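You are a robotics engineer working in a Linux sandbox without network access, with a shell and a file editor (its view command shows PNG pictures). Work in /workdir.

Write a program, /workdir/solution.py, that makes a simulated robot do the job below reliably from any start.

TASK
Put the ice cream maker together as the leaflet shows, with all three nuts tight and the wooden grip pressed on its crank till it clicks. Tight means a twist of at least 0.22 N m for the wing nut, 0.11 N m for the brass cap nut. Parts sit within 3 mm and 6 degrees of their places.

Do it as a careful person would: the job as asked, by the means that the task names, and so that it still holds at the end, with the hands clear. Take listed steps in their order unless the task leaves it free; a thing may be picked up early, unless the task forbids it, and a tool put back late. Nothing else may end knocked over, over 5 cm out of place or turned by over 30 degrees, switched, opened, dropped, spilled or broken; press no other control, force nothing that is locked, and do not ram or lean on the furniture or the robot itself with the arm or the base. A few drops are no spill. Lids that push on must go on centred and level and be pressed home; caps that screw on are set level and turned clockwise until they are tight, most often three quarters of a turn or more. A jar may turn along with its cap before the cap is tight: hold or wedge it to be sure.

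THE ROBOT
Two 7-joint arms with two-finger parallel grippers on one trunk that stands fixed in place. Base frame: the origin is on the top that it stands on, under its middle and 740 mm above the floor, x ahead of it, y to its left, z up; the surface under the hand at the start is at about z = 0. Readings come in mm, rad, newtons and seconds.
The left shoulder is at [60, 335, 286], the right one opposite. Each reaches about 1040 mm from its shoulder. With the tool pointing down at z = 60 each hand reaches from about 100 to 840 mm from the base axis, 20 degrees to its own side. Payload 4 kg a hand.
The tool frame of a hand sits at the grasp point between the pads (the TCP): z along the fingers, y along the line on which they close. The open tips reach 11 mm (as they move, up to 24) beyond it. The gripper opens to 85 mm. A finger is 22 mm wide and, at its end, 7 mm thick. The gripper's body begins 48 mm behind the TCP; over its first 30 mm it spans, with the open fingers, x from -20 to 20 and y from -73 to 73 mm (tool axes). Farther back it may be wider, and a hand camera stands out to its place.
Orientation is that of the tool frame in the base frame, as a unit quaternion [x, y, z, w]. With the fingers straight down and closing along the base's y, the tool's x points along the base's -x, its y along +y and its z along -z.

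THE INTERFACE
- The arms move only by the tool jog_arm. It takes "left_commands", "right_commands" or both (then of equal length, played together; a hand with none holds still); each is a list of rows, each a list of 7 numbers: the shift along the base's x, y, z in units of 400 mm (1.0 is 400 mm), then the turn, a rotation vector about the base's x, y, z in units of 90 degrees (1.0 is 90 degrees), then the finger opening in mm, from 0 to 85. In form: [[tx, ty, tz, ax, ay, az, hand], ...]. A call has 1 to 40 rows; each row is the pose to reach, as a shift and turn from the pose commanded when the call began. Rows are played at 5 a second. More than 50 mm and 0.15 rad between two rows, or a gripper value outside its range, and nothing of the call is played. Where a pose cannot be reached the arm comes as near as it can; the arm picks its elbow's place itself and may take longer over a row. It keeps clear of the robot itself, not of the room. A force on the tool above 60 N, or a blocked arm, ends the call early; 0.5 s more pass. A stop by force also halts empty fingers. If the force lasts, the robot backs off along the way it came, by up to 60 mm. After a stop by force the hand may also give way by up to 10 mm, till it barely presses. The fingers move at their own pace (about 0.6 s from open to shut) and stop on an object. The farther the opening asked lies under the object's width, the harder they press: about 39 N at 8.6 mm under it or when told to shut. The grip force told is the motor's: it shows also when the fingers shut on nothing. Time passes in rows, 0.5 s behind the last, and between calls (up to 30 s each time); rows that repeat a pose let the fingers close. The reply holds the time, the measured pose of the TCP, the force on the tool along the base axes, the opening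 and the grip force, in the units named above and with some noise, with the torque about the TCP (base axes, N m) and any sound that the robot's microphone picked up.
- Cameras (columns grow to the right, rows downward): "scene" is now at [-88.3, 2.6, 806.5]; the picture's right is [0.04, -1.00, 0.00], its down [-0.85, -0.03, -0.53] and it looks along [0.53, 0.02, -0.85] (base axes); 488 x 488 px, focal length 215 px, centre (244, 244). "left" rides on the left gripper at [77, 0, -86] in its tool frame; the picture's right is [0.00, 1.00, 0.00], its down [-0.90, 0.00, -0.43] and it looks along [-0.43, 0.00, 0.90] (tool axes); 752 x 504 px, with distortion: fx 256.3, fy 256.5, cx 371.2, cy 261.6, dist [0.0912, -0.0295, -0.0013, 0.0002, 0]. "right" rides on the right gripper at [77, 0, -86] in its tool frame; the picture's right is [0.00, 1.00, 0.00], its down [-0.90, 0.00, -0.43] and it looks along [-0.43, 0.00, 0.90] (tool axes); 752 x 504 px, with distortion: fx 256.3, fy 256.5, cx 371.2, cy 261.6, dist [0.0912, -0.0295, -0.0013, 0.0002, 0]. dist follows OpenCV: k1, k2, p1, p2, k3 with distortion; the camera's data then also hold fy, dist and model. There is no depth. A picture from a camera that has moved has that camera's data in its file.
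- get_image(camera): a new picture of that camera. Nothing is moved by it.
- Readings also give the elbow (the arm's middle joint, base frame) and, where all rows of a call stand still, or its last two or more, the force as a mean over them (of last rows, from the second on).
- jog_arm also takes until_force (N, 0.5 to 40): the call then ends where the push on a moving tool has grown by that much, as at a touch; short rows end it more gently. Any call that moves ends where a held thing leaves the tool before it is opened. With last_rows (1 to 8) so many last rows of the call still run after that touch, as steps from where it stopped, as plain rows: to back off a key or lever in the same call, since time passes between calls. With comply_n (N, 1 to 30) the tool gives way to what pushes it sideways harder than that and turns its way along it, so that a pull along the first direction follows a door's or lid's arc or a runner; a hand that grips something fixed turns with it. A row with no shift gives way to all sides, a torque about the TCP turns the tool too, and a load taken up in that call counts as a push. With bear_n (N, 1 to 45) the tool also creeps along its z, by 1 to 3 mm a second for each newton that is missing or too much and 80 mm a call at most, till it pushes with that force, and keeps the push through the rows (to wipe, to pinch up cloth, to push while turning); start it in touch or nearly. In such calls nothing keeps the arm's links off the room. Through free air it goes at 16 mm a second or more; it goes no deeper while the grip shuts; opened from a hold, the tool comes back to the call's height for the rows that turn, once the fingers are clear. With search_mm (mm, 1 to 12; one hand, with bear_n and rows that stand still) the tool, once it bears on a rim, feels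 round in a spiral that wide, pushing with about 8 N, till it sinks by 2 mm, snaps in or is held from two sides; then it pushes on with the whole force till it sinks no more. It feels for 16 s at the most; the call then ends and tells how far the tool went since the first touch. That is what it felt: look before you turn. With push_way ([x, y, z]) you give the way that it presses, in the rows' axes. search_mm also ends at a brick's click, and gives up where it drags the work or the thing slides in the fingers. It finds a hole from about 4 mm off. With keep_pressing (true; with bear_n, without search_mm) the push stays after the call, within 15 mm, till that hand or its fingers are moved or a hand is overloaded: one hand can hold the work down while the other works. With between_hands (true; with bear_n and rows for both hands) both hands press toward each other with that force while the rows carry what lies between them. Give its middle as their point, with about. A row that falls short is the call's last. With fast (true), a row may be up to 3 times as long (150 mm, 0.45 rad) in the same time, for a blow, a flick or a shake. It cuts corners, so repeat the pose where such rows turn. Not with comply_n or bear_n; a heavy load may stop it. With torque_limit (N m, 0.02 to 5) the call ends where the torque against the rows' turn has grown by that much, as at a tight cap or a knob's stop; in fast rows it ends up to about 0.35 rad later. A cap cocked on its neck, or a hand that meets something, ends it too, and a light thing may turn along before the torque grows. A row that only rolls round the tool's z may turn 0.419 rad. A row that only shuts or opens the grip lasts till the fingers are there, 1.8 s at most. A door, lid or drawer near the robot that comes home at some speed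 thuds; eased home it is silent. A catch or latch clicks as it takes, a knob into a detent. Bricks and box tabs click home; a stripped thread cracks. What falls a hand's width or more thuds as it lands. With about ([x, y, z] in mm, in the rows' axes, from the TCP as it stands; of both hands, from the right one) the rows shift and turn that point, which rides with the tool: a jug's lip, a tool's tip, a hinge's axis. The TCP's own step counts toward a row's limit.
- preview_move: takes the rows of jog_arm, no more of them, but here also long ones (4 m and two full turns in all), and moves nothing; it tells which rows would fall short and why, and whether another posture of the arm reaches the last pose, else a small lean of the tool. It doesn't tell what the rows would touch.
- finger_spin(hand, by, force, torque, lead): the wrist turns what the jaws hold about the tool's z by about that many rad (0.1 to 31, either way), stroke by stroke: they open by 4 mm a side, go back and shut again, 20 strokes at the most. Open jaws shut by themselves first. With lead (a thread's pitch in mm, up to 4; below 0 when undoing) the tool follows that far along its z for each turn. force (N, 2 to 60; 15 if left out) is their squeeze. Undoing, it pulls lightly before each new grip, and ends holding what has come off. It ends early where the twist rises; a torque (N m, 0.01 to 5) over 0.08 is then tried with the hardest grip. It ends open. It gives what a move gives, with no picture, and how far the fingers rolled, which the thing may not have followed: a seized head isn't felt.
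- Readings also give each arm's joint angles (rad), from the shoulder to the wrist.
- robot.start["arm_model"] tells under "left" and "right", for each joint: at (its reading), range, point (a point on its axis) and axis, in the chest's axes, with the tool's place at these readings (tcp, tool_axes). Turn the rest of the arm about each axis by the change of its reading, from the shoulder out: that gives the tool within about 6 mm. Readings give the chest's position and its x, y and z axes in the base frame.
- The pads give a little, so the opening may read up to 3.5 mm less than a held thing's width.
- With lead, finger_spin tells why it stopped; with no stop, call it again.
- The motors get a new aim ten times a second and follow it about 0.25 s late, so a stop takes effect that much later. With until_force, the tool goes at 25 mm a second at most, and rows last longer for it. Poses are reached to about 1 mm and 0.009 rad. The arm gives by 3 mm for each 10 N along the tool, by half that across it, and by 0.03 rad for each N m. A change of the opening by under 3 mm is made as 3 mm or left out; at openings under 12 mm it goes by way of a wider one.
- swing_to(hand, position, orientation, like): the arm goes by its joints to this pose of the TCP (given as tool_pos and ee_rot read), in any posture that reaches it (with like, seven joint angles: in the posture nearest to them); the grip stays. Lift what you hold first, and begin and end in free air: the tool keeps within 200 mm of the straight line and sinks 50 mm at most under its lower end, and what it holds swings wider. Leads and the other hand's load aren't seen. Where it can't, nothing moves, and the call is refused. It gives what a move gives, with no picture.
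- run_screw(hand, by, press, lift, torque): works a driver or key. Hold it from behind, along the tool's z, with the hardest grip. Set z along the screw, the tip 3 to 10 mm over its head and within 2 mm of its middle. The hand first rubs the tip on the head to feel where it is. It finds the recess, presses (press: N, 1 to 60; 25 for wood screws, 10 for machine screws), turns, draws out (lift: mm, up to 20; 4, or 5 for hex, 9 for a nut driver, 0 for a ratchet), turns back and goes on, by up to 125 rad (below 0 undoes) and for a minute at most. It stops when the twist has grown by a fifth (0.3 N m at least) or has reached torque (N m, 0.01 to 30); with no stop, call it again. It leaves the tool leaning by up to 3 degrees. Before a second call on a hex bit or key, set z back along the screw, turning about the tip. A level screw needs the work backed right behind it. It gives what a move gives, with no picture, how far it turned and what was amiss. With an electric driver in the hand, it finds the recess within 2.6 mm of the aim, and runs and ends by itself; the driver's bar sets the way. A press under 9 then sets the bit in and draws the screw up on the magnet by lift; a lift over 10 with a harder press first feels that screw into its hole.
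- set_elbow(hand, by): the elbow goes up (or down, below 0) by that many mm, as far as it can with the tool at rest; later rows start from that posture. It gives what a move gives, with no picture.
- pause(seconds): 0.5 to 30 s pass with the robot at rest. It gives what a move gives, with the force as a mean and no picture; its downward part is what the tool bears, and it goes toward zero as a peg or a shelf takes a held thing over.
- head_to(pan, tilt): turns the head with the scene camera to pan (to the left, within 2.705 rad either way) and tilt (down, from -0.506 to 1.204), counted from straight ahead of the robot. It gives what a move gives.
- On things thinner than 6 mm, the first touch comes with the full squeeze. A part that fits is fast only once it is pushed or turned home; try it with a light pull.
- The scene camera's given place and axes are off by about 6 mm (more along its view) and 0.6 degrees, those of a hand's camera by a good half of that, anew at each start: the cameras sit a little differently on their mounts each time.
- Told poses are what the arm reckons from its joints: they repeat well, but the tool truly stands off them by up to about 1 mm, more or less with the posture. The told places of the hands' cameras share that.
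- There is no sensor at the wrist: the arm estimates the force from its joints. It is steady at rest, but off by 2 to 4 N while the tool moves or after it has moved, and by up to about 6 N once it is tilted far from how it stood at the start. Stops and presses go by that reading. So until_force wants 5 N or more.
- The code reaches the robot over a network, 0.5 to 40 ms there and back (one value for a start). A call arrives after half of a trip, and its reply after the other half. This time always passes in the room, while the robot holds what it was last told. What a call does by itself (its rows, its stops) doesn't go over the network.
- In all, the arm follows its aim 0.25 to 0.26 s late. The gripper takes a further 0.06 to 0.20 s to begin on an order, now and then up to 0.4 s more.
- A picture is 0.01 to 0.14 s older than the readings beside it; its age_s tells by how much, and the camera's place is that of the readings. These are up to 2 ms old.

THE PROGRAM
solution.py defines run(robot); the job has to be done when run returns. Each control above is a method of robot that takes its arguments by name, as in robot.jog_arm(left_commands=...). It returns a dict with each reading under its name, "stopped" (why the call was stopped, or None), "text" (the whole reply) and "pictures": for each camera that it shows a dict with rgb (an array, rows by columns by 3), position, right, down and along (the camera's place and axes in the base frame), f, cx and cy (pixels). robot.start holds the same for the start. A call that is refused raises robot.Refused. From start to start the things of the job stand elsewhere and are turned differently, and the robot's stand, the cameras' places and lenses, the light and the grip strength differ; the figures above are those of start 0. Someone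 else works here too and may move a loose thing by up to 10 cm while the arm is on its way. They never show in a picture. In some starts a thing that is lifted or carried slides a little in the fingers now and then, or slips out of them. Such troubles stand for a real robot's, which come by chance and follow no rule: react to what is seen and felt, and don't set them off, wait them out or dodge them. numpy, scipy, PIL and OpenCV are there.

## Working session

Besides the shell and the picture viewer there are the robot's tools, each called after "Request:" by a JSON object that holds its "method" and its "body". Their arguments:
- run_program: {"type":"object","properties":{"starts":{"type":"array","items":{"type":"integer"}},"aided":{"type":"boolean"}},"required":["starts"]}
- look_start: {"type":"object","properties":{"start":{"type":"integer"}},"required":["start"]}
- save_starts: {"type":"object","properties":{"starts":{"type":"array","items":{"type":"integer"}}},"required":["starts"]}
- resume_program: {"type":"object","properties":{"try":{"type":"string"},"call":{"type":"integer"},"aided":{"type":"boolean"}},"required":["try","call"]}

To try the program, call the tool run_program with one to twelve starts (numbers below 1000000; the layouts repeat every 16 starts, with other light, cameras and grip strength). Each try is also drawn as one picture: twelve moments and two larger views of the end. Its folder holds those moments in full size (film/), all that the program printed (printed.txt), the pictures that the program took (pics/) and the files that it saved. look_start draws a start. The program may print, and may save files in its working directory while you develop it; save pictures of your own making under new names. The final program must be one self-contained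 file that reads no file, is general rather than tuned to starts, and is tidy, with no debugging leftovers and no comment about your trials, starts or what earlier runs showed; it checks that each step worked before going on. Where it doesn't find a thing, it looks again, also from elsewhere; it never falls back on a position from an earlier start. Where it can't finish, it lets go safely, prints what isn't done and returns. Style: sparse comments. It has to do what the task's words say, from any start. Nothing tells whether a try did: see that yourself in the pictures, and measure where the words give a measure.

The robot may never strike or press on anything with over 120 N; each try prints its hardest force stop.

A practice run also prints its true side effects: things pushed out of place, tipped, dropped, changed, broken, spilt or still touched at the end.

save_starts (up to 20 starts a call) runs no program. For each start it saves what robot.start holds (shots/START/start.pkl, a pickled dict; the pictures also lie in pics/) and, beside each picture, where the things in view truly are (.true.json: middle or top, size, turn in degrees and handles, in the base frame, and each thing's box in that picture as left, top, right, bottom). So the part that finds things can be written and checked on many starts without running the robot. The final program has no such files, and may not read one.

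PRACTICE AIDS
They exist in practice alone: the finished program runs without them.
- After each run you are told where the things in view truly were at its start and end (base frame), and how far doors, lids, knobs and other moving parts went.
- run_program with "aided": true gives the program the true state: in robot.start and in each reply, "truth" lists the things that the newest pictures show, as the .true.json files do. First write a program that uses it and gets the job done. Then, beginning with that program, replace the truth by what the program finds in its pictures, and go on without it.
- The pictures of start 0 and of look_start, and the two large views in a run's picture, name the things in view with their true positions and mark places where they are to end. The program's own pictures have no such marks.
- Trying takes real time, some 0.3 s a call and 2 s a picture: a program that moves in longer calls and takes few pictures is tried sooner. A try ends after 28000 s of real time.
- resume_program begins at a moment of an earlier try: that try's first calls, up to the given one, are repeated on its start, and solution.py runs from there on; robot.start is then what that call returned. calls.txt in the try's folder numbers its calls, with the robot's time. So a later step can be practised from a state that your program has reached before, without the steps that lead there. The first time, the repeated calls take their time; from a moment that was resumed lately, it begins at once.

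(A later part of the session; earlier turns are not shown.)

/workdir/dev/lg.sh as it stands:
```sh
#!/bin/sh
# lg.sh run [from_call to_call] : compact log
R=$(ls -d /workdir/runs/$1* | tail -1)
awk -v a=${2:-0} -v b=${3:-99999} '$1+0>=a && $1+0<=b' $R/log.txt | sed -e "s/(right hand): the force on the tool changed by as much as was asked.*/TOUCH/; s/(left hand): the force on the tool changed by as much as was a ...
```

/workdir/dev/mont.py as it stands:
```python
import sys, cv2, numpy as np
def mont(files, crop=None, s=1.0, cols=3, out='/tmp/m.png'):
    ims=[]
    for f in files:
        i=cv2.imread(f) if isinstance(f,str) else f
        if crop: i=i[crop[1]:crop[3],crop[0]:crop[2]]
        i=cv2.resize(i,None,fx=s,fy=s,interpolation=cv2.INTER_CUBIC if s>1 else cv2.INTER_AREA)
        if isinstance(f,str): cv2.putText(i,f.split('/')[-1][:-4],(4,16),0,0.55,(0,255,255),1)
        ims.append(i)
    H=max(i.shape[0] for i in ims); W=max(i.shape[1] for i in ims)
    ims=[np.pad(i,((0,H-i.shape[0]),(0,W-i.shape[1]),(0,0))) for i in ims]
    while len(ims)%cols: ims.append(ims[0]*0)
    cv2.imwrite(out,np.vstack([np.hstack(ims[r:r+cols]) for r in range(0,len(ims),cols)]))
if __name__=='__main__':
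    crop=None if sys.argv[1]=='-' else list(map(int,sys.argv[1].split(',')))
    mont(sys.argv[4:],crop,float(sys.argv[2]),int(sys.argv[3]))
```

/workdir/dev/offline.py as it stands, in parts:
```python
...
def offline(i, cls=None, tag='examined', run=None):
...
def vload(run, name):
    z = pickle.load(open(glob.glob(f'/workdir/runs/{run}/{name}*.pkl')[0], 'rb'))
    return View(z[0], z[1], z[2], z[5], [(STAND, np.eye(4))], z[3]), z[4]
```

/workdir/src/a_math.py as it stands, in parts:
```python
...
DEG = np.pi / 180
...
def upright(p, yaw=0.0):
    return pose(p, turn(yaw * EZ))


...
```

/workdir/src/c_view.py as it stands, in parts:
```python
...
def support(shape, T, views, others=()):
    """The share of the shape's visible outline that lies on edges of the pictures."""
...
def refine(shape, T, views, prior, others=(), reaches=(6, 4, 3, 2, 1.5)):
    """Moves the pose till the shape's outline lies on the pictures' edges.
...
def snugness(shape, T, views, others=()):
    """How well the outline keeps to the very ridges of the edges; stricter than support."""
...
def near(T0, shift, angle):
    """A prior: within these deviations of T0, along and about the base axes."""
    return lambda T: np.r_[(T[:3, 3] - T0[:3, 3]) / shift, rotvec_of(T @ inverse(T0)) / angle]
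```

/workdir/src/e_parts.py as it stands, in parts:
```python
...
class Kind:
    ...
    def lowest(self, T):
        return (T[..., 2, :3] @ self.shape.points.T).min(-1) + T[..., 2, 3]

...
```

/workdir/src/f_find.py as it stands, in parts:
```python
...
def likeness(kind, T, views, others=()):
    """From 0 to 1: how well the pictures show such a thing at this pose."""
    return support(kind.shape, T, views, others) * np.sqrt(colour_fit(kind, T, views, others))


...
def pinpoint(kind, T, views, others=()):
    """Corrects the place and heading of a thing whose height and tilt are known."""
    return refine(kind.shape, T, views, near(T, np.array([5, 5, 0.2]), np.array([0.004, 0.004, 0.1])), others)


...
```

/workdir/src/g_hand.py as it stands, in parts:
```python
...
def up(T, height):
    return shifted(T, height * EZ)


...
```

```bash
cd /workdir && X='find_pail|locate|free' W=200 sh dev/lg.sh 057_start113 363 460 | head -30;  X='find_pail|locate|free' W=200 sh dev/lg.sh 057_start113 713 860 | grep -v study | head -30; cd runs/057_start113; python3 ../../dev/mont.py - 0.55 5 $(ls v3[6-9]*wing*.jpg v4[0-5]*wing*.jpg | head -10)
```

```text
363 855s TRUTH [('pail', 347.0, -135.0, 104.0, 135.0, 0), ('can', 346.0, -134.0, 89.0, -28.0, 0), ('dasher', 346.0, -134.0, 123.0, -134.0, 0), ('lid', 345.0, -134.0, 166.0, -45.0, 0), ('frame', 347.0,
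363 855s STATE s5 call 363
363 855s ===== 6 tightening wing nut 2
369 865s study wing nut -> [1] [ 797.4 -286. 8.5] z[-0.947 0.32 0. ] yaw -108.7 like 0.86 
374 876s study wing nut -> [2] [ 796. -287.1 8.5] z[-0.928 0.372 0. ] yaw -111.8 like 0.75 0.71 
374 876s plan wing nut -> [5] right cost 7.1 lean 45/-0 pinch [ 0. 0. 17.] w38 at [-6.5 0. 18.6] [200. 135. 8.] yaw 75.0 
383 893s jog_arm r uf8 [771.8, -278.3, 26.0] F [0.4, 0.9, 3.9] Mz 0.2 w 50.4 
385 895s jog_arm r {} [771.6, -278.2, 45.9] F [0.3, 0.3, 2.9] Mz 0.17 w 0.0 row 3 (right hand): the held thing left the tool; the commanded pose is now the measured one 
387 896s check_hold TROUBLE the wing nut slipped out of the fingers
387 896s pick TROUBLE the wing nut slipped out of the fingers
387 896s !!!!! TROUBLE the wing nut slipped out of the fingers
394 917s study pail -> [1] [ 345.6 -135.1 0.2] z[0.002 0.001 1. ] yaw -45.5 like 0.85 
397 930s study pail -> [2] [ 346.2 -135.3 0.3] z[0. 0.003 1. ] yaw -45.6 like 0.83 0.82 
412 963s SWING [0.744, -0.024, -0.316, 1.808, 0.127, 1.464, -2.238] [1.08, -0.03, 0.0, 1.82, 0.14, 1.47, -2.26] [220. 120. 335.]
420 990s survey -> [7] (4.9s)
424 1002s study wing nut -> [1] [ 818.2 -342.2 8.5] z[-0.803 0.596 -0. ] yaw -126.6 like 0.78 
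429 1012s study wing nut -> [2] [ 816.5 -343.1 8.6] z[-0.756 0.655 -0. ] yaw -130.9 like 0.70 0.64 
429 1012s plan wing nut -> [5] right cost 5.7 lean 30/0 pinch [ 0. 0. 17.] w38 at [ 3.5 0. 18.6] [440. 120. 0.] yaw -150.0 
436 1022s jog_arm r uf8 [796.8, -327.0, 26.3] F [-1.5, -0.2, 2.0] Mz 0.29 w 58.0 
439 1027s pick wing nut -> False 
444 1038s study wing nut -> [1] [ 826.1 -348.7 8.5] z[-0.754 0.657 -0. ] yaw -131.1 like 0.84 
449 1051s study wing nut -> [2] [ 825.2 -349.2 8.6] z[-0.727 0.687 -0. ] yaw -133.4 like 0.79 0.58 
449 1051s plan wing nut -> [5] right cost 7.4 lean 45/0 pinch [ 0. 0. 17.] w38 at [-6.5 0. 18.6] [200. 135. 8.] yaw 75.0 
456 1072s jog_arm r uf8 [805.2, -331.5, 27.1] F [-0.4, -0.1, 2.7] Mz 0.34 w 58.3 
458 1074s jog_arm r {} [805.3, -330.8, 47.1] F [0.8, -1.0, 2.9] Mz 0.21 w 0.0 row 3 (right hand): the held thing left the tool; the commanded pose is now the measured one 
460 1075s check_hold TROUBLE the wing nut slipped out of the fingers
460 1075s pick TROUBLE the wing nut slipped out of the fingers
460 1075s !!!!! TROUBLE the wing nut slipped out of the fingers
747 1818s survey -> [7] (4.7s)
756 1857s plan wing nut -> [5] right cost 14.1 lean 60/-0 pinch [ 0. 0. 17.] w38 at [-6.5 0. 17.2] [ 545. -420. 0.] yaw 0.0 
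765 1876s jog_arm r uf8 [881.3, -348.8, 22.4] F [0.6, -0.2, 1.7] Mz 0.25 w 58.0 
769 1880s check_hold -> . wing nut pinch at [-5.4 -0.2 17.1] axis [-0.498 0.011 -0.867] w 38.4 sup 0.82 
769 1880s pick wing nut -> True 
775 1891s check_hold -> . wing nut pinch at [-5.6 -0.4 17.1] axis [-0.501 0.021 -0.865] w 38.4 sup 0.82 
777 1894s jog_arm r uf8 [547.7, -407.1, 38.8] F [-1.8, -1.0, 1.2] Mz 0.36 w 38.4 
778 1897s jog_arm r uf6 [546.9, -406.4, 29.0] F [-1.2, -1.1, 3.7] Mz 0.4 w 38.4 
791 1924s plan wing nut -> [5] right cost 0.1 lean 0/-0 pinch [0. 0. 9.] w17 at [ 0. 0. 18.3] final 
797 1934s pick wing nut -> False (1.6s)
808 1955s plan wing nut -> [5] right cost 0.1 lean 0/0 pinch [0. 0. 9.] w17 at [ 0. 0. 18.3] final 
816 1969s jog_arm r uf8 [543.9, -424.7, 27.3] F [-0.3, -0.3, -1.3] Mz 0.23 w 37.2 
820 1973s check_hold -> . wing nut pinch at [ 1. -0. 18.2] axis [ 0.001 0.001 -1. ] w 16.7 sup 0.80 
820 1973s pick wing nut -> True 
826 1982s check_hold -> . wing nut pinch at [ 1. 0. 18.2] axis [ 0.004 0.001 -1. ] w 16.7 sup 0.82 
826 1982s pin_top -> . [268.5 -57.1 207. ] from [ 0. -0.5 0. ] eye [ 0.8 1.2 142. ] 
828 1986s jog_arm r {'until_force': 10} [268.3, -55.9, 239.2] F [-1.8, 0.0, -0.5] Mz 0.27 w 16.7 
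832 1991s jog_arm r uf7 [268.7, -56.6, 233.0] F [-0.5, -0.3, 0.4] Mz 0.18 w 16.7 row 10 TOUCH
835 1993s check_hold -> . wing nut pinch at [ 1. 0.1 18.2] axis [ 0.007 -0.002 -1. ] w 16.7 sup 0.83 
836 1994s jog_arm r {'until_force': 10} [269.7, -56.1, 239.2] F [-0.9, -0.6, -0.9] Mz -0.07 w 16.7 
838 1997s jog_arm r uf7 [269.5, -56.1, 233.4] F [-1.1, -0.8, -0.3] Mz 0.05 w 16.7 row 9 TOUCH
840 1999s jog_arm r {'until_force': 10} [267.7, -55.4, 239.5] F [-1.8, 0.2, -0.2] Mz -0.09 w 16.7 
844 2004s jog_arm r uf7 [267.4, -56.0, 234.5] F [-0.9, -0.2, 0.3] Mz 0.05 w 16.7 row 9 TOUCH
846 2006s jog_arm r {'until_force': 10} [269.8, -55.1, 239.5] F [-0.8, 0.0, 0.7] Mz -0.15 w 16.7 
850 2011s jog_arm r uf7 [269.1, -55.0, 234.2] F [-1.6, -0.2, 0.8] Mz 0.19 w 16.7 row 9 TOUCH
853 2013s check_hold -> . wing nut pinch at [ 1. 0.1 18.2] axis [ 0.008 -0.002 -1. ] w 16.7 sup 0.85 
854 2014s jog_arm r {'until_force': 10} [267.7, -57.1, 238.9] F [-0.6, -0.3, -0.4] Mz 0.03 w 16.7 
858 2020s jog_arm r uf7 [268.9, -57.8, 228.2] F [0.1, 0.6, 0.0] Mz 0.28 w 16.3 row 15 TOUCH
858 2020s feed -> [268. -58.1 200.6] yaw 89.5 held at [268.8 -58.9 201. ] z[ 0.002 -0.003 1. ] yaw 89.5 
```

View /tmp/m.png

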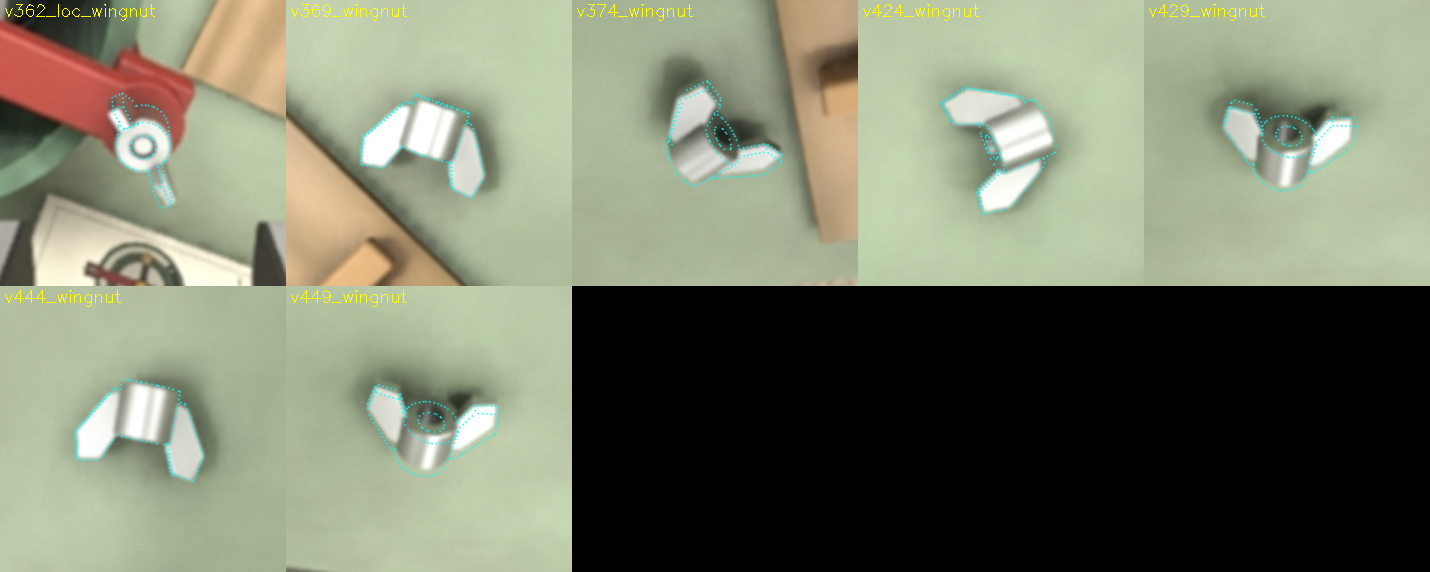

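```bash
cd /workdir && cat src/h_cell.py src/f_find.py
```

```text
# ---------------------------------------------------------------- keeping track of things

SURVEY = {"right": [(400, -200, 0.3, -10), (610, -220, 0.6, -3)],
          "left": [(560, 80, 0.7, -10), (330, 150, 0.7, -10), (220, 120, 3.0, -10)]}
UNSEEN = Shape([box(-200, 1100, -900, 900, 0, 270)])
SEEN, PLAIN = 0.5, 0.72


class Thing:
    """T is its pose while it lies about or sits in the machine, and None while it is held or lost."""

    def __init__(self, kind):
        self.kind, self.T, self.built_in = kind, None, False
        self.failed_grasps = []

    @property
    def middle(self):
        return apply(self.T, self.kind.shape.middle)


class Cell:
    """The robot and what it knows of the table."""

    def __init__(self, robot):
        self.robot, self.reply, self.sounds = robot, robot.start, ""
        self.hands = [Hand(self, side) for side in HANDS]
        self.table, self.calibrated = None, False
        self.survey_turns = itertools.cycle((0, 1.3, -0.6, 0.6, -1.3))
        self.things = [Thing(kind) for kind in (
            pail_kind, leaflet_kind, can_kind, lid_kind, frame_kind, *board_kinds, crank_kind, dasher_kind,
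            cap_kind, grip_kind, wing_kind, wing_kind)]
        (self.pail, self.leaflet, self.can, self.lid, self.frame, *self.boards, self.crank, self.dasher,
         self.cap, self.grip) = self.things[:-2]
        self.wing_nuts = self.things[-2:]

    def about(self, *without):
        return [t for t in self.things if t.T is not None and t not in without]

    def obstacles(self, *without):
        found = [(t.kind.bulk, t.T) for t in self.about(*without)] + [(STAND, np.eye(4))]
        return found + [(UNSEEN, np.eye(4))] * (self.pail.T is None or self.leaflet.T is None)

    def occluders(self, *without):
        found = [(t.kind.bulk, t.T) for t in self.about(*without, *self.boards)]
        return found + [(h.held.kind.shape, h.part) for h in self.hands if h.held not in (None, *without)]

    def shift(self, thing, T):
        """Notes a new pose; what is built in goes along with the pail."""
        if thing.T is not None:
            T = thing.kind.twin(T, thing.T)
            for part in self.about() if thing is self.pail else ():
                if part.built_in:
                    part.T = T @ inverse(thing.T) @ part.T
        thing.T = T

    def seek(self, thing, views, around=None):
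        """Searches the views for the thing, all over the table or near a place."""
        kind = thing.kind
        step = 8 if kind.radius > 150 else 4 if around is None or kind.radius > 45 else 2.5
        low, high = (-60, -800), (980, 620)
        if around is not None:
            low, high = around[:2] - 130 - kind.radius, around[:2] + 130 + kind.radius
        inside = [t for t in self.things if t.built_in and thing is self.pail]
        known = [(Shape(t.kind.shape.solids[1:]) if t in self.boards and thing not in self.boards else t.kind.shape, t.T)
                 for t in self.about(thing, *inside)]
        others = self.occluders(thing, *inside)
        score, T = search(kind, Scan(views, low, high, step, known, self.table), others)
        if thing.T is not None:
            score, T = max((score, T), fitted(kind, thing.T, views, others), key=lambda fit: fit[0])
        if score < 0.45 and (score < 0.3 or support(kind.shape, T, views, others) < 0.65):
            return 0.0
        self.shift(thing, T)
        return score

    def seek_boards(self, views):
        """The boards differ only in their rests: the better match of the two is taken first."""
        found = []
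        for board in self.boards:
            found.append((self.seek(board, views), board.T))
            board.T = None
        first = int(found[1][0] > found[0][0])
        self.boards[first].T = found[first][1]
        self.seek(self.boards[1 - first], views)

    def overview(self, turn_by):
        """Pictures of the whole table from both hands and from the head."""
        views = []
        for hand in self.hands[::-1]:
            hand.other.park()
            hand.jaws(85)
            own = []
            for x, y, yaw, lean in SURVEY[hand.side]:
                if any(hand.reach(tool_down([x, y, z], yaw + turn_by, lean * DEG)) for z in (335, 365)):
                    own.append(hand.look())
            hand.park()
            own.append(hand.look())
            views += own if self.calibrated else hand.calibrate(own)
        self.calibrated = True
        self.reply = self.robot.head_to(pan=0.0, tilt=1.05)
        picture = self.robot.get_image(camera="scene")["pictures"]["scene"]
        robot = [(STAND, np.eye(4))] + [hand.as_obstacle() for hand in self.hands]
        scene = View(picture, told_camera(picture), robot=robot)
        scene.tint = table_tint([scene])
        return views, scene

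    def survey(self, wanted):
        """Finds all that lies about, and looks again from elsewhere while a wanted thing is missing."""
        for turn_by in itertools.islice(self.survey_turns, 3):
            views, scene = self.overview(turn_by)
            if self.table is None:
                self.table = find_table([*views, scene])
            for thing in self.things:
                if thing.T is not None and not thing.built_in and not self.follow(thing, views):
                    thing.T = None if thing is not self.pail else thing.T
                    self.seek(thing, views)
                elif thing in self.boards and all(board.T is None for board in self.boards):
                    self.seek_boards([*views, scene])
                elif thing.T is None:
                    self.seek(thing, [*views, scene] if thing.kind.radius > 150 else views)
            missing = [t.kind.name for t in wanted if t.T is None]
            if not missing:
                return views
        raise Trouble(f"the {missing[0]} is not to be found")

    def follow(self, thing, views):
        """Corrects the thing's pose if the views show it about where it was."""
        kind = thing.kind
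        others = self.occluders(thing)
        views = best_views(kind, thing.T, views, others)
        if not views:
            return False
        T = slide(kind.shape, thing.T, views, spread(8, 1.5), others)[1]
        score, T = max((fitted(kind, start, views, others) for start in (thing.T, T)), key=lambda fit: fit[0])
        if score > SEEN:
            self.shift(thing, T)
            return True
        return False

    def floors(self, X, inset=0.0):
        """The height of the table, board or rest under each point."""
        heights = np.zeros(len(X))
        for board in set(self.about()) & set(self.boards):
            local = apply(inverse(board.T), X)[:, :2]
            for low, high in board.kind.shape.bounds[1:]:
                over = np.all((local > low[:2] + inset) & (local < high[:2] - inset), 1)
                heights = np.maximum(heights, over * high[2])
        return heights

    def settle(self, thing, views):
        """Refits the thing as it would rest on what is under it."""
        kind, T, others = thing.kind, thing.T, self.occluders(thing)
        rests = [(T[:3, :3] @ kind.likes(rest, T[2, :3]), 0.025 * rank)
                 for rank, some in enumerate(kind.rests) for rest in some]
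        starts = [(turned(T, unit(np.cross(rest, EZ)) * between(rest, EZ), thing.middle), handicap)
                  for rest, handicap in rests if between(rest, EZ) < 600 * DEG / kind.radius]
        sight = thing.middle - views[-1].eye
        fits = [(0.0, T)]
        for (start, handicap), floor in itertools.product(
                [*starts, (T, 0.03)], np.unique(self.floors(apply(T, kind.skin)))):
            drop = floor - kind.lowest(start)
            if abs(drop) < 9:
                fit = pinpoint(kind, shifted(start, sight * drop / sight[2]), views, others)
                fit = up(fit, floor - kind.lowest(fit))
                X = apply(fit, kind.skin)
                sunk = np.max(self.floors(X, 4) - X[:, 2]) > 2.5
                fits.append((likeness(kind, fit, views, others) - handicap - 0.15 * sunk, fit))
        self.shift(thing, max(fits, key=lambda fit: fit[0])[1])

    def notice(self, view, *without):
        """Catches up with loose things that are in plain view and no longer where they were."""
        for thing in self.about(*without, self.leaflet, *self.boards):
            if thing.built_in or norm(thing.middle - view.eye) > 400:
                continue
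            others = self.occluders(thing)
            plain = view.shows(apply(thing.T, thing.kind.skin[::4]), others).mean() > 0.75
            if plain and likeness(thing.kind, thing.T, [view], others) < 0.2 and not self.follow(thing, [view]):
                self.seek(thing, [view], thing.middle)

    def viewpoints(self, thing):
        """Poses from which a hand camera sees the thing, with their hands, the best first."""
        X = apply(thing.T, thing.kind.skin[::len(thing.kind.skin) // 30])
        distance = 140 + 1.3 * thing.kind.radius
        options = []
        empty = [hand for hand in self.hands if hand.held is None]
        for hand, yaw, lean, far in itertools.product(empty, np.arange(12) * 30 * DEG, (-10, 10, 30), (1, 1.5)):
            T = tool_down(0, yaw, lean * DEG)
            camera = T @ hand.mount
            T = shifted(T, thing.middle - apply(camera, far * distance * unit([0, -0.18, 1])))
            cost = hand.arm.postures(T, np.array([-0.5, 0, 0.5]))[1]
            if len(cost):
                eye = apply(T, hand.mount[:3, 3])
                hidden = np.any([shape.hides(apply(inverse(U), X), apply(inverse(U), eye))
                                 for shape, U in [(STAND, np.eye(4)), *self.occluders(thing)]], 0).mean()
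                options.append((cost[0] + 6 * hidden + 2 * far + gap(T, hand.tool)[0] / 600, hand, T))
        return [option[1:] for option in sorted(options, key=lambda option: option[0])]

    def look_at(self, thing, views=()):
        """A close view of the thing from a direction that the given views do not have."""
        for hand, T in self.viewpoints(thing):
            sight = thing.middle - apply(T, hand.mount[:3, 3])
            if all(between(sight, thing.middle - v.eye) > 25 * DEG for v in views):
                if is_clear(*carried(hand_balls(84) + [0, 0, 0, 12], T), self.obstacles()):
                    hand.other.park()
                    if hand.reach(T):
                        hand.jaws(85)
                        return hand.look()
        if len(views) > 1:
            return self.look_at(thing, views[1:])
        raise Trouble(f"no place from which to see the {thing.kind.name}")

    def study(self, thing, views):
        """Takes the thing's pose from the newest close views; gives those that still hold."""
        kind, newest = thing.kind, views[-1:]
        self.notice(newest[0], thing)
        for some in (views[-3:], newest):
            if (self.follow(thing, some) if kind.radius > 45 else self.seek(thing, some, thing.middle)):
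                self.settle(thing, some)
                if support(kind.shape, thing.T, newest, self.occluders(thing)) > SEEN:
                    return some
        if not self.seek(thing, newest, thing.middle):
            return []
        self.settle(thing, newest)
        return newest

    def examine(self, thing):
        """Looks closely from two sides; gives the views."""
        views, taken = [], []
        for _ in range(6):
            if thing.T is None:
                self.survey([thing])
            taken.append(self.look_at(thing, taken[-3:]))
            views = self.study(thing, views + taken[-1:])
            if len(views) > 1:
                return views
            if not views and thing is not self.pail:
                thing.T = None
            elif not views:
                self.survey([thing])
        raise Trouble(f"the {thing.kind.name} is not to be made out")


# ---------------------------------------------------------------- finding things

class Scan:
    """What several views show of a patch of the table, on level planes."""

    def __init__(self, views, low, high, step, known=(), table=None):
        self.views, self.step = views, step
        self.axes = [np.arange(low[i], high[i], step) for i in (0, 1)]
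        self.places = grid(*self.axes, [0.0])
        self.size = (len(self.axes[0]), len(self.axes[1]))
        self.covers = [v.cover([*known, *([(v.gripper, v.tool)] if v.gripper else [])]) for v in views]
        for view, cover in zip(views, self.covers):
            cover[np.isfinite(view.robot_cover)] = 0
        self.allowed = np.ones(self.size, bool)
        if table is not None:
            self.allowed = (depth_within(table, self.places) > -25).reshape(self.size)
        self.layers = {}

    def layer(self, colour, z):
        """The share of the views in which each place at this height has the colour."""
        z = round(z / self.step / 1.5) * self.step * 1.5
        if (colour, z) not in self.layers:
            X, total, weight = self.places + z * EZ, 0, 0.3
            for view, cover in zip(self.views, self.covers):
                free, uv = view.before(X, cover)
                w = (free * (600 / norm(X - view.eye)) ** 2).reshape(self.size)
                uv = uv.astype(np.float32).reshape(*self.size, 2)
                total, weight = total + w * cv2.remap(view.colour(colour), uv, None, cv2.INTER_LINEAR), weight + w
            self.layers[colour, z] = np.float32((total + 0.1) / weight)
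        return self.layers[colour, z]

    def mean_at(self, colour, points):
        total = 0
        for x, y, z in points:
            shift = np.float32([[1, 0, -round(y / self.step)], [0, 1, -round(x / self.step)]])
            total += cv2.warpAffine(self.layer(colour, z), shift, self.size[::-1], flags=cv2.INTER_NEAREST)
        return total / len(points)

    def matches(self, kind, T, count):
        """The places at which the kind, turned like T, has its colours within it and not around it."""
        paint = kind.painted(T)
        score = np.average([self.mean_at(*item) for item in paint.items()], 0, list(map(len, paint.values())))
        ways, corners = ring(1, 0, 10), apply(T, kind.shape.points)
        around = corners[(corners @ ways.T).argmax(0)] + (5 + 1.5 * self.step) * ways
        score = np.float32(score - 0.5 * self.mean_at(next(iter(paint)), around)) * self.allowed
        for _ in range(count):
            i, j = np.unravel_index(score.argmax(), self.size)
            yield score[i, j], shifted(T, [self.axes[0][i], self.axes[1][j], 0])
            cv2.circle(score, (int(j), int(i)), int(20 / self.step) + 2, 0, -1)


def depth_within(polygon, X):
    """How far the points lie within a convex polygon, given by the equations of its sides."""
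    return -(X[..., :2] @ polygon[:, :2].T + polygon[:, 2]).max(-1)


def find_table(views):
    scan = Scan(views, (-300, -900), (1100, 800), 10)
    green = cv2.morphologyEx(np.uint8(scan.layer("table", 0) > 0.55), cv2.MORPH_OPEN, np.ones((3, 3)))
    _, labels, stats, _ = cv2.connectedComponentsWithStats(green)
    top = (stats[labels, cv2.CC_STAT_AREA] > 100) & (green > 0)
    if not top.any():
        raise Trouble("the table is not to be seen")
    corners = cv2.boxPoints(cv2.minAreaRect(np.float32(scan.places[top.ravel(), :2])))
    return ConvexHull(corners).equations


def colour_fit(kind, T, views, others=()):
    """The share of the kind's painted points that have their colours in the pictures."""
    values = [0.0]
    for view in views:
        for colour, X in kind.painted(T).items():
            values += list(sample(view.colour(colour), view.project(X[view.shows(X, others)])))
    return float(np.sum(values) / (len(values) - 0.5))


def likeness(kind, T, views, others=()):
    """From 0 to 1: how well the pictures show such a thing at this pose."""
    return support(kind.shape, T, views, others) * np.sqrt(colour_fit(kind, T, views, others))


def best_views(kind, T, views, others=(), count=3):
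    X = apply(T, kind.skin[::len(kind.skin) // 20])
    worth = np.array([v.shows(X, others).mean() / norm(X.mean(0) - v.eye) for v in views])
    return [views[k] for k in np.argsort(-worth)[:count] if worth[k] > 0.35 * worth.max()]


def lying_near(kind, T):
    """A prior for a thing that rests about at this pose."""
    if kind.floor == 0:
        return near(T, np.array([30, 30, 0.3]), np.array([0.002, 0.002, 0.3]))
    return near(T, np.array([15, 15, 5.0]), np.array([0.12, 0.12, 0.3]))


def fitted(kind, T, views, others=()):
    T = refine(kind.shape, T, views, lying_near(kind, T), others)
    for shape, U in others if kind.radius < 35 else ():
        X = apply(inverse(U) @ T, np.r_[kind.skin, [kind.shape.solids[0].mean(0)]])
        if shape.meets(X, np.full(len(X), -3.0)):
            return 0.0, T
    return likeness(kind, T, views, others), T


def pinpoint(kind, T, views, others=()):
    """Corrects the place and heading of a thing whose height and tilt are known."""
    return refine(kind.shape, T, views, near(T, np.array([5, 5, 0.2]), np.array([0.004, 0.004, 0.1])), others)


def rivals(kind, T, views, others):
    """Fits that are easily mistaken for this one: turned about, and shifted lengthwise."""
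    views = best_views(kind, T, views, others)
    lengthwise = T[:3, np.ptp(kind.shape.points, axis=0).argmax()] * [1, 1, 0]
    shifts = np.outer(np.linspace(-0.4, 0.4, 101) * kind.radius, lengthwise)
    starts = turned(T, np.pi * EZ, apply(T, kind.shape.middle)), slide(kind.shape, T, views, shifts, others)[1]
    return [fitted(kind, start, views, others) for start in starts]


def stubby_fit(kind, starts, views, others):
    """The best fit of a thing whose outline is much the same however it lies."""
    ranked = []
    for T in starts:
        some = best_views(kind, T, views, others)
        score, T = fitted(kind, T, some, others)
        ranked.append((score * snugness(kind.shape, T, some, others), score, T))
    return max(ranked, key=lambda item: item[0])[1:]


def search(kind, scan, others=(), enough=0.5):
    """The pose at which the scan shows such a thing best, with its likeness."""
    best = (0.0, None)
    turn_step = np.clip(14 / kind.radius, 6 * DEG, 24 * DEG)
    for rests in kind.rests:
        turns = [kind.resting(upward, yaw, kind.floor) for upward in rests for yaw in kind.yaws(upward, turn_step)]
        count = max(3 if kind.radius < 60 else 1, 10 // len(turns))
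        guesses = [found for T in turns for found in scan.matches(kind, T, count)]
        guesses.sort(key=lambda guess: -guess[0])
        slid = []
        for score, T in guesses[:90 if kind.radius < 60 else 30]:
            views = best_views(kind, T, scan.views, others)
            if score > max(0.12, 0.55 * guesses[0][0]) and views:
                edges, T = slide(kind.shape, T, views, spread(2 * scan.step, scan.step / 2), others)
                slid.append((edges * np.sqrt(score), T, views))
        slid.sort(key=lambda item: -item[0])
        if kind.radius < 18 and slid:
            return stubby_fit(kind, [T for _, T, _ in slid[:len(turns) + 3]], scan.views, others)
        best = max([best, *[fitted(kind, T, views, others) for _, T, views in slid[:6]]], key=lambda fit: fit[0])
        if best[1] is not None:
            best = max(best, *rivals(kind, best[1], scan.views, others), key=lambda fit: fit[0])
        if best[0] > enough:
            break
    return best
```

```bash
cd /workdir && cat src/c_view.py | sed -n '/^def edge_offsets/,$p' | head -5; grep -n "^def \|^class \|    def " src/c_view.py | tr '\n' ' '; sed -n '/^def support/,/^def finger/p' src/c_view.py | head -60; cat > /tmp/t1.py <<'E'
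exec(open('/workdir/dev/offline.py').read())
for a,b in (('v369','v374'),('v424','v429'),('v444','v449')):
    (v1,_),(v2,Ts)=vload('057_start113',a),vload('057_start113',b); T=Ts[0]; k=wing_kind; out=[]
    for roll in range(-35,36,7):
        S=T@upright(0,roll*DEG); S=up(S,-k.lowest(S))
        F=pinpoint(k,S,[v1,v2]); 
        out.append('%d:%.2f/%.2f/%.2f'%(roll,support(k.shape,F,[v1,v2]),snugness(k.shape,F,[v1,v2]),likeness(k,F,[v1,v2])))
    print(T[2,:3].round(2),' '.join(out))
    F=refine(k.shape,T,[v1,v2],near(T,np.array([15,15,5.]),np.array([.4,.4,.4]))); print(np.round(F[2,:3],2).tolist(), k.lowest(F), support(k.shape,F,[v1,v2]))
E
python3 /tmp/t1.py
```

```text
41:def sample(image, uv): 45:def told_camera(picture): 49:class View: 52:    def __init__(self, picture, camera, tool=None, width=85.0, robot=(), tint=USUAL_TINT): 64:    def project(self, X, camera=None): 75:    def rays(self, uv): 80:    def on_plane(self, uv, z): 84:    def inside(self, uv, border=4): 87:    def cover(self, things): 102:    def robot_cover(self): 105:    def before(self, X, depth): 113:    def shows(self, X, others=()): 123:    def tones(self): 128:    def colour(self, name): 140:    def tensor(self, blur): 149:    def edge(self, uv, n, blur=0.7): 157:    def contour(self, shape, T, others=(), step=3.0): 168:def table_tint(views): 180:def finger_mount(views): 188:    def mount(x): 191:    def pixels(x, points=X): 212:        def misses(y): 225:def moved_by(T, x): 229:def support(shape, T, views, others=()): 243:def refine(shape, T, views, prior, others=(), reaches=(6, 4, 3, 2, 1.5)): 270:        def misses(x): 286:def snugness(shape, T, views, others=()): 298:def slide(shape, T, views, shifts, others=(), blur=1.5): 311:def spread(radius, step, heights=(0.0,)): 317:def near(T0, shift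, angle): def support(shape, T, views, others=()):
    """The share of the shape's visible outline that lies on edges of the pictures."""
    hits = []
    for view in views:
        X, uv, n = view.contour(shape, T, others)
        if len(X):
            line = uv[:, None] + np.array([-3.0, -0.7, 0, 0.7, 3])[:, None] * n[:, None]
            e = view.edge(line, n[:, None])
            peak = e[:, 1:4].max(1)
            hits.append(np.clip((peak - e[:, [0, 4]].min(1)) / EDGE, 0, 1))
    hits = np.concatenate(hits) if hits else []
    return float(np.sum(hits) / (len(hits) + 8))


def refine(shape, T, views, prior, others=(), reaches=(6, 4, 3, 2, 1.5)):
    """Moves the pose till the shape's outline lies on the pictures' edges.

    prior(T) gives residuals, in standard deviations, for what else is known of the pose.
    """
    for reach in reaches:
        seen = []
        s = np.arange(-reach - 0.5, reach + 0.51, 0.5)
        for view in views:
            X, uv, n = view.contour(shape, T, others)
            if len(X) < 4:
                continue
            line = uv[:, None] + s[:, None] * n[:, None]
            side = (n[:, ::-1] * [1, -1])[:, None]
            e = sum(view.edge(line + k * side, n[:, None]) for k in (-1.2, 0, 1.2)) / 3
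            before, mid, after = e[:, :-2], e[:, 1:-1], e[:, 2:]
            peaks = (mid >= before) & (mid > after) & (mid > 0.35 * EDGE)
            value = peaks * mid / (mid + 2 * EDGE) * np.exp(-(s[1:-1] / reach) ** 2)
            k = (np.arange(len(X)), value.argmax(1))
            bend = np.minimum(before[k] - 2 * mid[k] + after[k], -1e-9)
            offset = s[1:-1][k[1]] + 0.25 * np.clip((before[k] - after[k]) / bend, -1, 1)
            weight = peaks[k] * np.minimum(mid[k] / (1.5 * EDGE), 1)
            seen.append((view, apply(inverse(T), X), uv + offset[:, None] * n, n, weight))
        if not seen:
            break
        weight = np.concatenate([item[4] for item in seen])

        def misses(x):
            U = moved_by(T, x)
            return np.concatenate([np.sum((v.project(apply(U, X)) - uv) * n, 1)
                                   for v, X, uv, n, _ in seen] + [prior(U)])

        for _ in range(3):
            r = misses(np.zeros(6))
            steps = np.diag([0.05] * 3 + [5e-4] * 3)
            J = np.stack([(misses(d) - r) / d.max() for d in steps], 1)
            w = np.ones(len(r))
            w[:len(weight)] = 0.5 * weight / (1 + (r[:len(weight)] / (0.3 * reach)) ** 2)
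            H = J.T @ (J * w[:, None]) + np.diag([0.02] * 3 + [20.0] * 3)
            T = moved_by(T, -np.linalg.solve(H, J.T @ (w * r)))
    return T


def snugness(shape, T, views, others=()):
    """How well the outline keeps to the very ridges of the edges; stricter than support."""
    values = [0.0]
[-0.  1.  0.] -35:0.55/0.22/0.49 -28:0.64/0.23/0.57 -21:0.68/0.26/0.62 -14:0.72/0.32/0.68 -7:0.76/0.43/0.74 0:0.85/0.39/0.81 7:0.85/0.45/0.81 14:0.77/0.35/0.71 21:0.70/0.25/0.63 28:0.63/0.21/0.58 35:0.56/0.27/0.50
[-0.0, 1.0, -0.01] -2.7866015459980416 0.8891673276537367
[-0.  1. -0.] -35:0.45/0.16/0.38 -28:0.52/0.21/0.46 -21:0.62/0.17/0.58 -14:0.67/0.25/0.63 -7:0.70/0.35/0.66 0:0.76/0.37/0.72 7:0.74/0.35/0.70 14:0.73/0.27/0.69 21:0.72/0.29/0.67 28:0.58/0.21/0.54 35:0.60/0.22/0.56
[0.01, 1.0, -0.03] -3.372562433221617 0.7916766146055522
[ 0.  1. -0.] -35:0.47/0.17/0.40 -28:0.56/0.24/0.50 -21:0.68/0.30/0.61 -14:0.71/0.39/0.67 -7:0.74/0.43/0.70 0:0.74/0.38/0.70 7:0.76/0.46/0.71 14:0.71/0.37/0.67 21:0.67/0.30/0.62 28:0.58/0.24/0.54 35:0.47/0.19/0.41
[0.02, 1.0, -0.05] -3.21548511559487 0.8690697869392189
```

```bash
cd /workdir && cat > /tmp/t2.py <<'E'
exec(open('/workdir/dev/offline.py').read())
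import re
K={k.name.replace(' ',''):k for k in (wing_kind,cap_kind,grip_kind,crank_kind,lid_kind)}
for run in sys.argv[1:]:
    fs=sorted([os.path.basename(f)[:-4] for f in glob.glob(f'/workdir/runs/{run}/v*.pkl')],key=lambda s:int(re.match(r'v(\d+)',s)[1]))
    fs=[f for f in fs if f.split('_',1)[1] in K]; out=[]; k0=0
    while k0<len(fs)-1:
        a,b=fs[k0],fs[k0+1]; k0+=1
        if a.split('_')[1]!=b.split('_')[1] or int(b[1:].split('_')[0])-int(a[1:].split('_')[0])>9: continue
        k0+=1; k=K[a.split('_')[1]]
        (v1,_),(v2,Ts)=vload(run,a),vload(run,b); T=Ts[0]
        F=refine(k.shape,T,[v1,v2],near(T,np.array([15,15,5.]),np.array([.004,.004,.2])))
        out.append('%s(%d,%d)%+.1f'%(k.name[:2],*T[:2,3],F[2,3]-T[2,3]))
    print(run,' '.join(out[:16]),flush=True)
E
export OMP_NUM_THREADS=1; python3 /tmp/t2.py 057_start113 057_start114 057_start119 057_start123 057_start125 057_start126 & python3 /tmp/t2.py 056_start101 056_start102 056_start104 056_start108; wait
```

```text
056_start101 li(569,-152)+1.1 wi(493,205)+0.4 wi(230,239)+0.9 wi(595,107)+0.7 wi(241,242)+0.1 wi(680,-360)-0.9 cr(664,-116)-1.2 ca(505,162)+0.6 gr(806,-37)+0.9 gr(679,-149)+0.8
056_start102 li(569,-151)+0.7 li(599,-181)+2.3 wi(805,-163)+0.2 wi(805,-163)+0.6 wi(806,-163)+2.4 wi(485,213)+1.5 wi(710,-30)-0.7 wi(685,64)-1.0 wi(480,236)-0.1 wi(230,240)-0.2 cr(663,-114)+1.3 ca(749,-316)+1.9 gr(613,120)-0.2 gr(664,-91)+2.2
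057_start113 li(515,-282)-0.3 wi(748,-194)-2.8 wi(762,-199)-3.0 wi(544,-419)-1.5 wi(796,-287)-2.8 wi(816,-343)-3.3 wi(825,-349)-3.1 wi(830,-359)-3.0 wi(840,-361)-3.1 wi(854,-360)-0.6 wi(851,-364)-2.3 wi(863,-343)-3.3 wi(873,-346)-2.5 wi(887,-337)-3.0 wi(895,-331)-2.9 wi(902,-327)-2.3
056_start104 li(539,-181)+1.5 wi(645,125)+0.2 wi(227,227)+0.7 wi(215,225)-0.6 wi(420,117)+0.3 wi(513,183)+0.5 wi(214,224)+0.3 cr(663,-116)+0.2 cr(664,-116)-0.3 ca(533,147)-0.1 ca(470,224)+1.1 gr(579,4)+0.6 gr(686,-54)-0.4 gr(665,-77)+0.2
057_start114 li(563,-183)+1.3 wi(705,46)+0.0 wi(229,224)+0.8 wi(544,225)-0.9 wi(229,224)+0.7 cr(662,-116)-1.0 ca(540,152)+0.5 gr(598,7)+1.2 gr(676,-54)+0.8 gr(664,-77)-0.0
057_start119 li(547,-219)+1.2 wi(510,108)+0.5 wi(556,-355)+0.9 wi(199,179)+0.6 wi(592,83)-0.1 wi(438,205)+0.4 wi(170,228)+1.0 cr(658,-92)+1.3 ca(717,-141)+0.3 gr(578,1)+0.2 gr(650,-120)+0.6
056_start108 li(461,-242)+1.5 wi(465,96)+1.0 wi(200,134)-0.0 wi(546,-276)+0.0 wi(546,-276)+0.5 wi(547,-276)+0.1 wi(547,-276)+0.5 wi(547,-276)+0.1 wi(202,130)+1.0 wi(202,134)+0.8 cr(591,-187)+1.3 cr(592,-183)+0.3 ca(608,-83)+1.7 gr(664,-362)+0.0 gr(589,-195)+0.9
057_start123 li(457,-334)+1.9 wi(489,17)-0.1 wi(707,-258)-0.4 wi(586,-162)-0.1 wi(590,-150)-0.5 wi(536,-147)+0.0 wi(505,-134)+0.7 wi(467,-38)+0.1 wi(718,-428)-0.5 wi(590,-150)-0.2 cr(530,-247)+0.3 ca(686,-137)+0.9 gr(539,-38)+0.5 gr(617,-230)+0.2 gr(605,-209)+0.6
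057_start125 li(575,-215)+0.9 wi(551,86)+1.1 wi(199,164)+1.3 wi(762,-72)-0.5 wi(629,-67)+1.0 wi(599,-55)+1.0 wi(212,164)+1.1 wi(199,164)+0.9 cr(647,-167)+1.4 ca(428,61)+1.4 ca(213,180)+0.9 gr(645,-26)+0.6 gr(199,180)+1.0
057_start126 li(568,-152)+1.5 wi(489,173)+0.5 wi(213,225)+0.4 wi(747,-259)-0.3 wi(673,-38)-1.0 wi(216,225)+1.2 cr(687,-159)+0.0 ca(680,-375)+1.4 gr(425,121)+1.1 gr(664,-73)+1.5
```

```bash
cd /workdir && sed -n 178,224p src/c_view.py; sed -n 1,135p src/g_hand.py
```

```text
def finger_mount(views):
    """Where a hand camera sits in the tool frame, from the outline of its open fingers."""
    ends = np.array(FINGER_EDGES)
    X = np.concatenate([np.linspace(e[:3], e[3:6], int(e[6])) for e in ends])
    along = np.repeat(unit(ends[:, 3:6] - ends[:, :3]), ends[:, 6].astype(int), 0)
    X, along = np.r_[X, X * [1, -1, 1]], np.r_[along, along * [-1, 1, -1]]
    grey = np.mean([cv2.cvtColor(v.rgb, cv2.COLOR_RGB2GRAY) for v in views], 0, dtype=np.float32)

    def mount(x):
        return NOMINAL_MOUNT @ pose(x[:3], turn(x[3:6]))

    def pixels(x, points=X):
        return views[0].project(points, mount(x))

    x = np.zeros(7)
    n = unit(pixels(x, X + 0.1 * along) - pixels(x))[:, ::-1] * [1, -1]
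    shifts = grid(*[np.arange(-10.0, 10.1)] * 3)
    uv = views[0].project(X - (shifts @ NOMINAL_MOUNT[:3, :3].T)[:, None], NOMINAL_MOUNT)
    soft = cv2.GaussianBlur(np.sqrt(grey), (0, 0), 1.5)
    contrast = np.clip(sample(soft, uv + 2.5 * n) - sample(soft, uv - 2.5 * n), -1, 2)
    x[:3] = shifts[contrast.sum(1).argmax()]
    grey = cv2.GaussianBlur(grey, (0, 0), 0.8)
    for reach in (6, 3, 2):
        uv, s = pixels(x), np.arange(-reach - 1, reach + 1.01, 0.25)
        line = uv[:, None] + s[:, None] * n[:, None]
        profile = sum(sample(grey, line + k * (n[:, ::-1] * [1, -1])[:, None]) for k in (-1, 0, 1)) / 3
        rise = profile[:, 8:] - profile[:, :-8]
        top = rise.max(1, keepdims=True)
        weight = np.exp((rise - top) / (0.08 * np.abs(top) + 1e-6))
        found = uv + n * (weight @ s[4:-4] / weight.sum(1))[:, None]
        good = (top[:, 0] > np.maximum(12, rise[:, [0, -1]].max(1))) & views[0].inside(uv)

        def misses(y):
            across = (np.sum((pixels(y) - found) * n, 1) + y[6])[good]
            return np.r_[across / 0.3, y[:3] / 4, y[3:6] / 0.006, y[6] / 0.5]

        x = least_squares(misses, x, loss="cauchy", x_scale=[1, 1, 1, 0.01, 0.01, 0.01, 1]).x
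    return mount(x)


# ---------------------------------------------------------------- fitting shapes to pictures

EDGE = 0.02




# ---------------------------------------------------------------- moving a hand

STAND_OFF = 65.0


def back(T, distance):
    return shifted(T, -distance * T[:3, 2])


def up(T, height):
    return shifted(T, height * EZ)


def along_line(A, B, step, turn_step=0.14):
    """Poses from just after A up to B."""
    shift, rotvec = B[:3, 3] - A[:3, 3], rotvec_of(B @ inverse(A))
    n = int(max(norm(shift) / step, norm(rotvec) / turn_step)) + 1
    return [moved_by(A, np.r_[shift, rotvec] * k / n) for k in range(1, n + 1)]


def carried(balls, tools):
    """The balls at each of these poses, as places and radii."""
    tools = np.reshape(tools, (-1, 4, 4))
    X = balls[:, :3] @ tools[:, :3, :3].transpose(0, 2, 1) + tools[:, None, :3, 3]
    return X, np.tile(balls[:, 3], (len(tools), 1))


class Hand:
    """One arm with its gripper and camera."""

    def __init__(self, cell, side):
        self.cell, self.side = cell, side
        start = cell.reply
        self.arm = Arm(start["arm_model"][side], start["chest position"])
        self.told_mount = inverse(self.tool) @ told_camera(start["pictures"][side])
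        self.mount, self.tint = self.told_mount, USUAL_TINT
        self.opening = self.release_opening = 85.0
        self.held, self.hold, self.pinch, self.sure = None, None, None, True
        self.outward = 1 if side == "left" else -1
        self.home = self.arm.postures(tool_down([300, 470 * self.outward, 420], 0.5 * self.outward))[0][0]

    def reading(self, name):
        return np.array(self.cell.reply[f"{self.side}_{name}"], float)

    @property
    def tool(self):
        return pose(self.reading("tool_pos"), Rotation.from_quat(self.reading("ee_rot")).as_matrix())

    @property
    def q(self):
        return self.reading("joint angles")

    @property
    def roll_room(self):
        """How far the wrist can still turn clockwise."""
        return self.arm.high[6] - self.q[6] * self.arm.sign[6]

    @property
    def width(self):
        return float(self.reading("width"))

    @property
    def part(self):
        return self.tool @ self.hold

    @property
    def other(self):
        return self.cell.hands[self.side == "left"]

    def view_of(self, picture):
        tool = told_camera(picture) @ inverse(self.told_mount)
        robot = [(STAND, np.eye(4)), self.other.as_obstacle(), (Shape(self.as_obstacle()[0].solids[:2]), np.eye(4))]
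        return View(picture, tool @ self.mount, tool, self.width, robot, self.tint)

    def calibrate(self, views):
        """Finds the camera's true place and hue from views with open fingers, and corrects these."""
        self.mount = finger_mount(views)
        self.tint = table_tint(views)
        return [View(v.picture, v.tool @ self.mount, v.tool, 85, v.robot, self.tint) for v in views]

    def view_from(self, T):
        """What the camera would cover with the tool at this pose."""
        return View(self.cell.robot.start["pictures"][self.side], T @ self.mount, T, self.width)

    def look(self):
        self.rows([(0 * EZ, 0 * EZ, self.opening)])
        return self.view_of(self.cell.robot.get_image(camera=self.side)["pictures"][self.side])

    # what is in the way

    def as_obstacle(self):
        tool, points = self.tool, self.arm.links(self.q[None])[0]
        rods = [rod(a, b, 47) for a, b in zip(np.r_[[self.arm.shoulder], points[1:3]], points[1:])]
        hand = [apply(tool, s) for s in gripper_shape(round(self.width)).solids + WRIST]
        return Shape(rods + hand), np.eye(4)

    def links_clear(self, q, obstacles):
        points = self.arm.links(np.reshape(q, (-1, 7)))
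        X = points[:, :-1] + np.linspace(0, 1, 7)[:, None, None, None] * np.diff(points, axis=1)
        return is_clear(X, np.full(X.shape[:-1], 68.0), obstacles)

    def own_balls(self):
        balls = hand_balls(2 * round(min(self.width, 84) / 2))
        return balls if self.held is None else np.r_[balls, self.held.kind.balls_at(self.hold)]

    def swing_clear(self, start, goal, obstacles, margin):
        levers = np.array([700, 700, 500, 500, 300, 300, 150])
        q = np.linspace(start, goal, int(norm((goal - start) * levers) / 30) + 2)
        X, radius = carried(self.own_balls(), self.arm.forward(q)[0])
        return self.links_clear(q, obstacles) and is_clear(X, radius + margin, obstacles)

    def line_clear(self, A, B, obstacles, margin=0.0):
        """The margin is taken up over the first stretch of the way."""
        way = along_line(A, B, 10)
        X, radius = carried(self.own_balls(), way)
        return is_clear(X, radius + np.minimum(np.arange(len(way)) * 2.5, margin)[:, None], obstacles)

    def exits(self, q, obstacles, margin, line_margin):
        """Postures in free air to which a straight move leads from q, the nearest first."""
        tool = self.arm.tool_at(q)
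        for height in (0, 50, 110, 180, 270):
            for aside in (0 * EZ, *ring(0.4 * height, 0, 8), *ring(height, 0, 8)) if height else (0 * EZ,):
                end = self.arm.towards(q, shifted(tool, height * EZ + aside), 60.0) if height else q
                if self.swing_clear(end, end, obstacles, margin):
                    if self.line_clear(tool, self.arm.tool_at(end), obstacles, line_margin):
                        yield end
                        break

    def route(self, start, goal):
        """Postures to swing through, from one straight out of the start to one straight before the goal."""
        obstacles = [*self.cell.obstacles(), self.other.as_obstacle()]
        for margin, line_margin in ((40, 10), (20, 0), (20, -5)):
            ends = [self.exits(q, obstacles, margin, line_margin) for q in (start, goal)]
```

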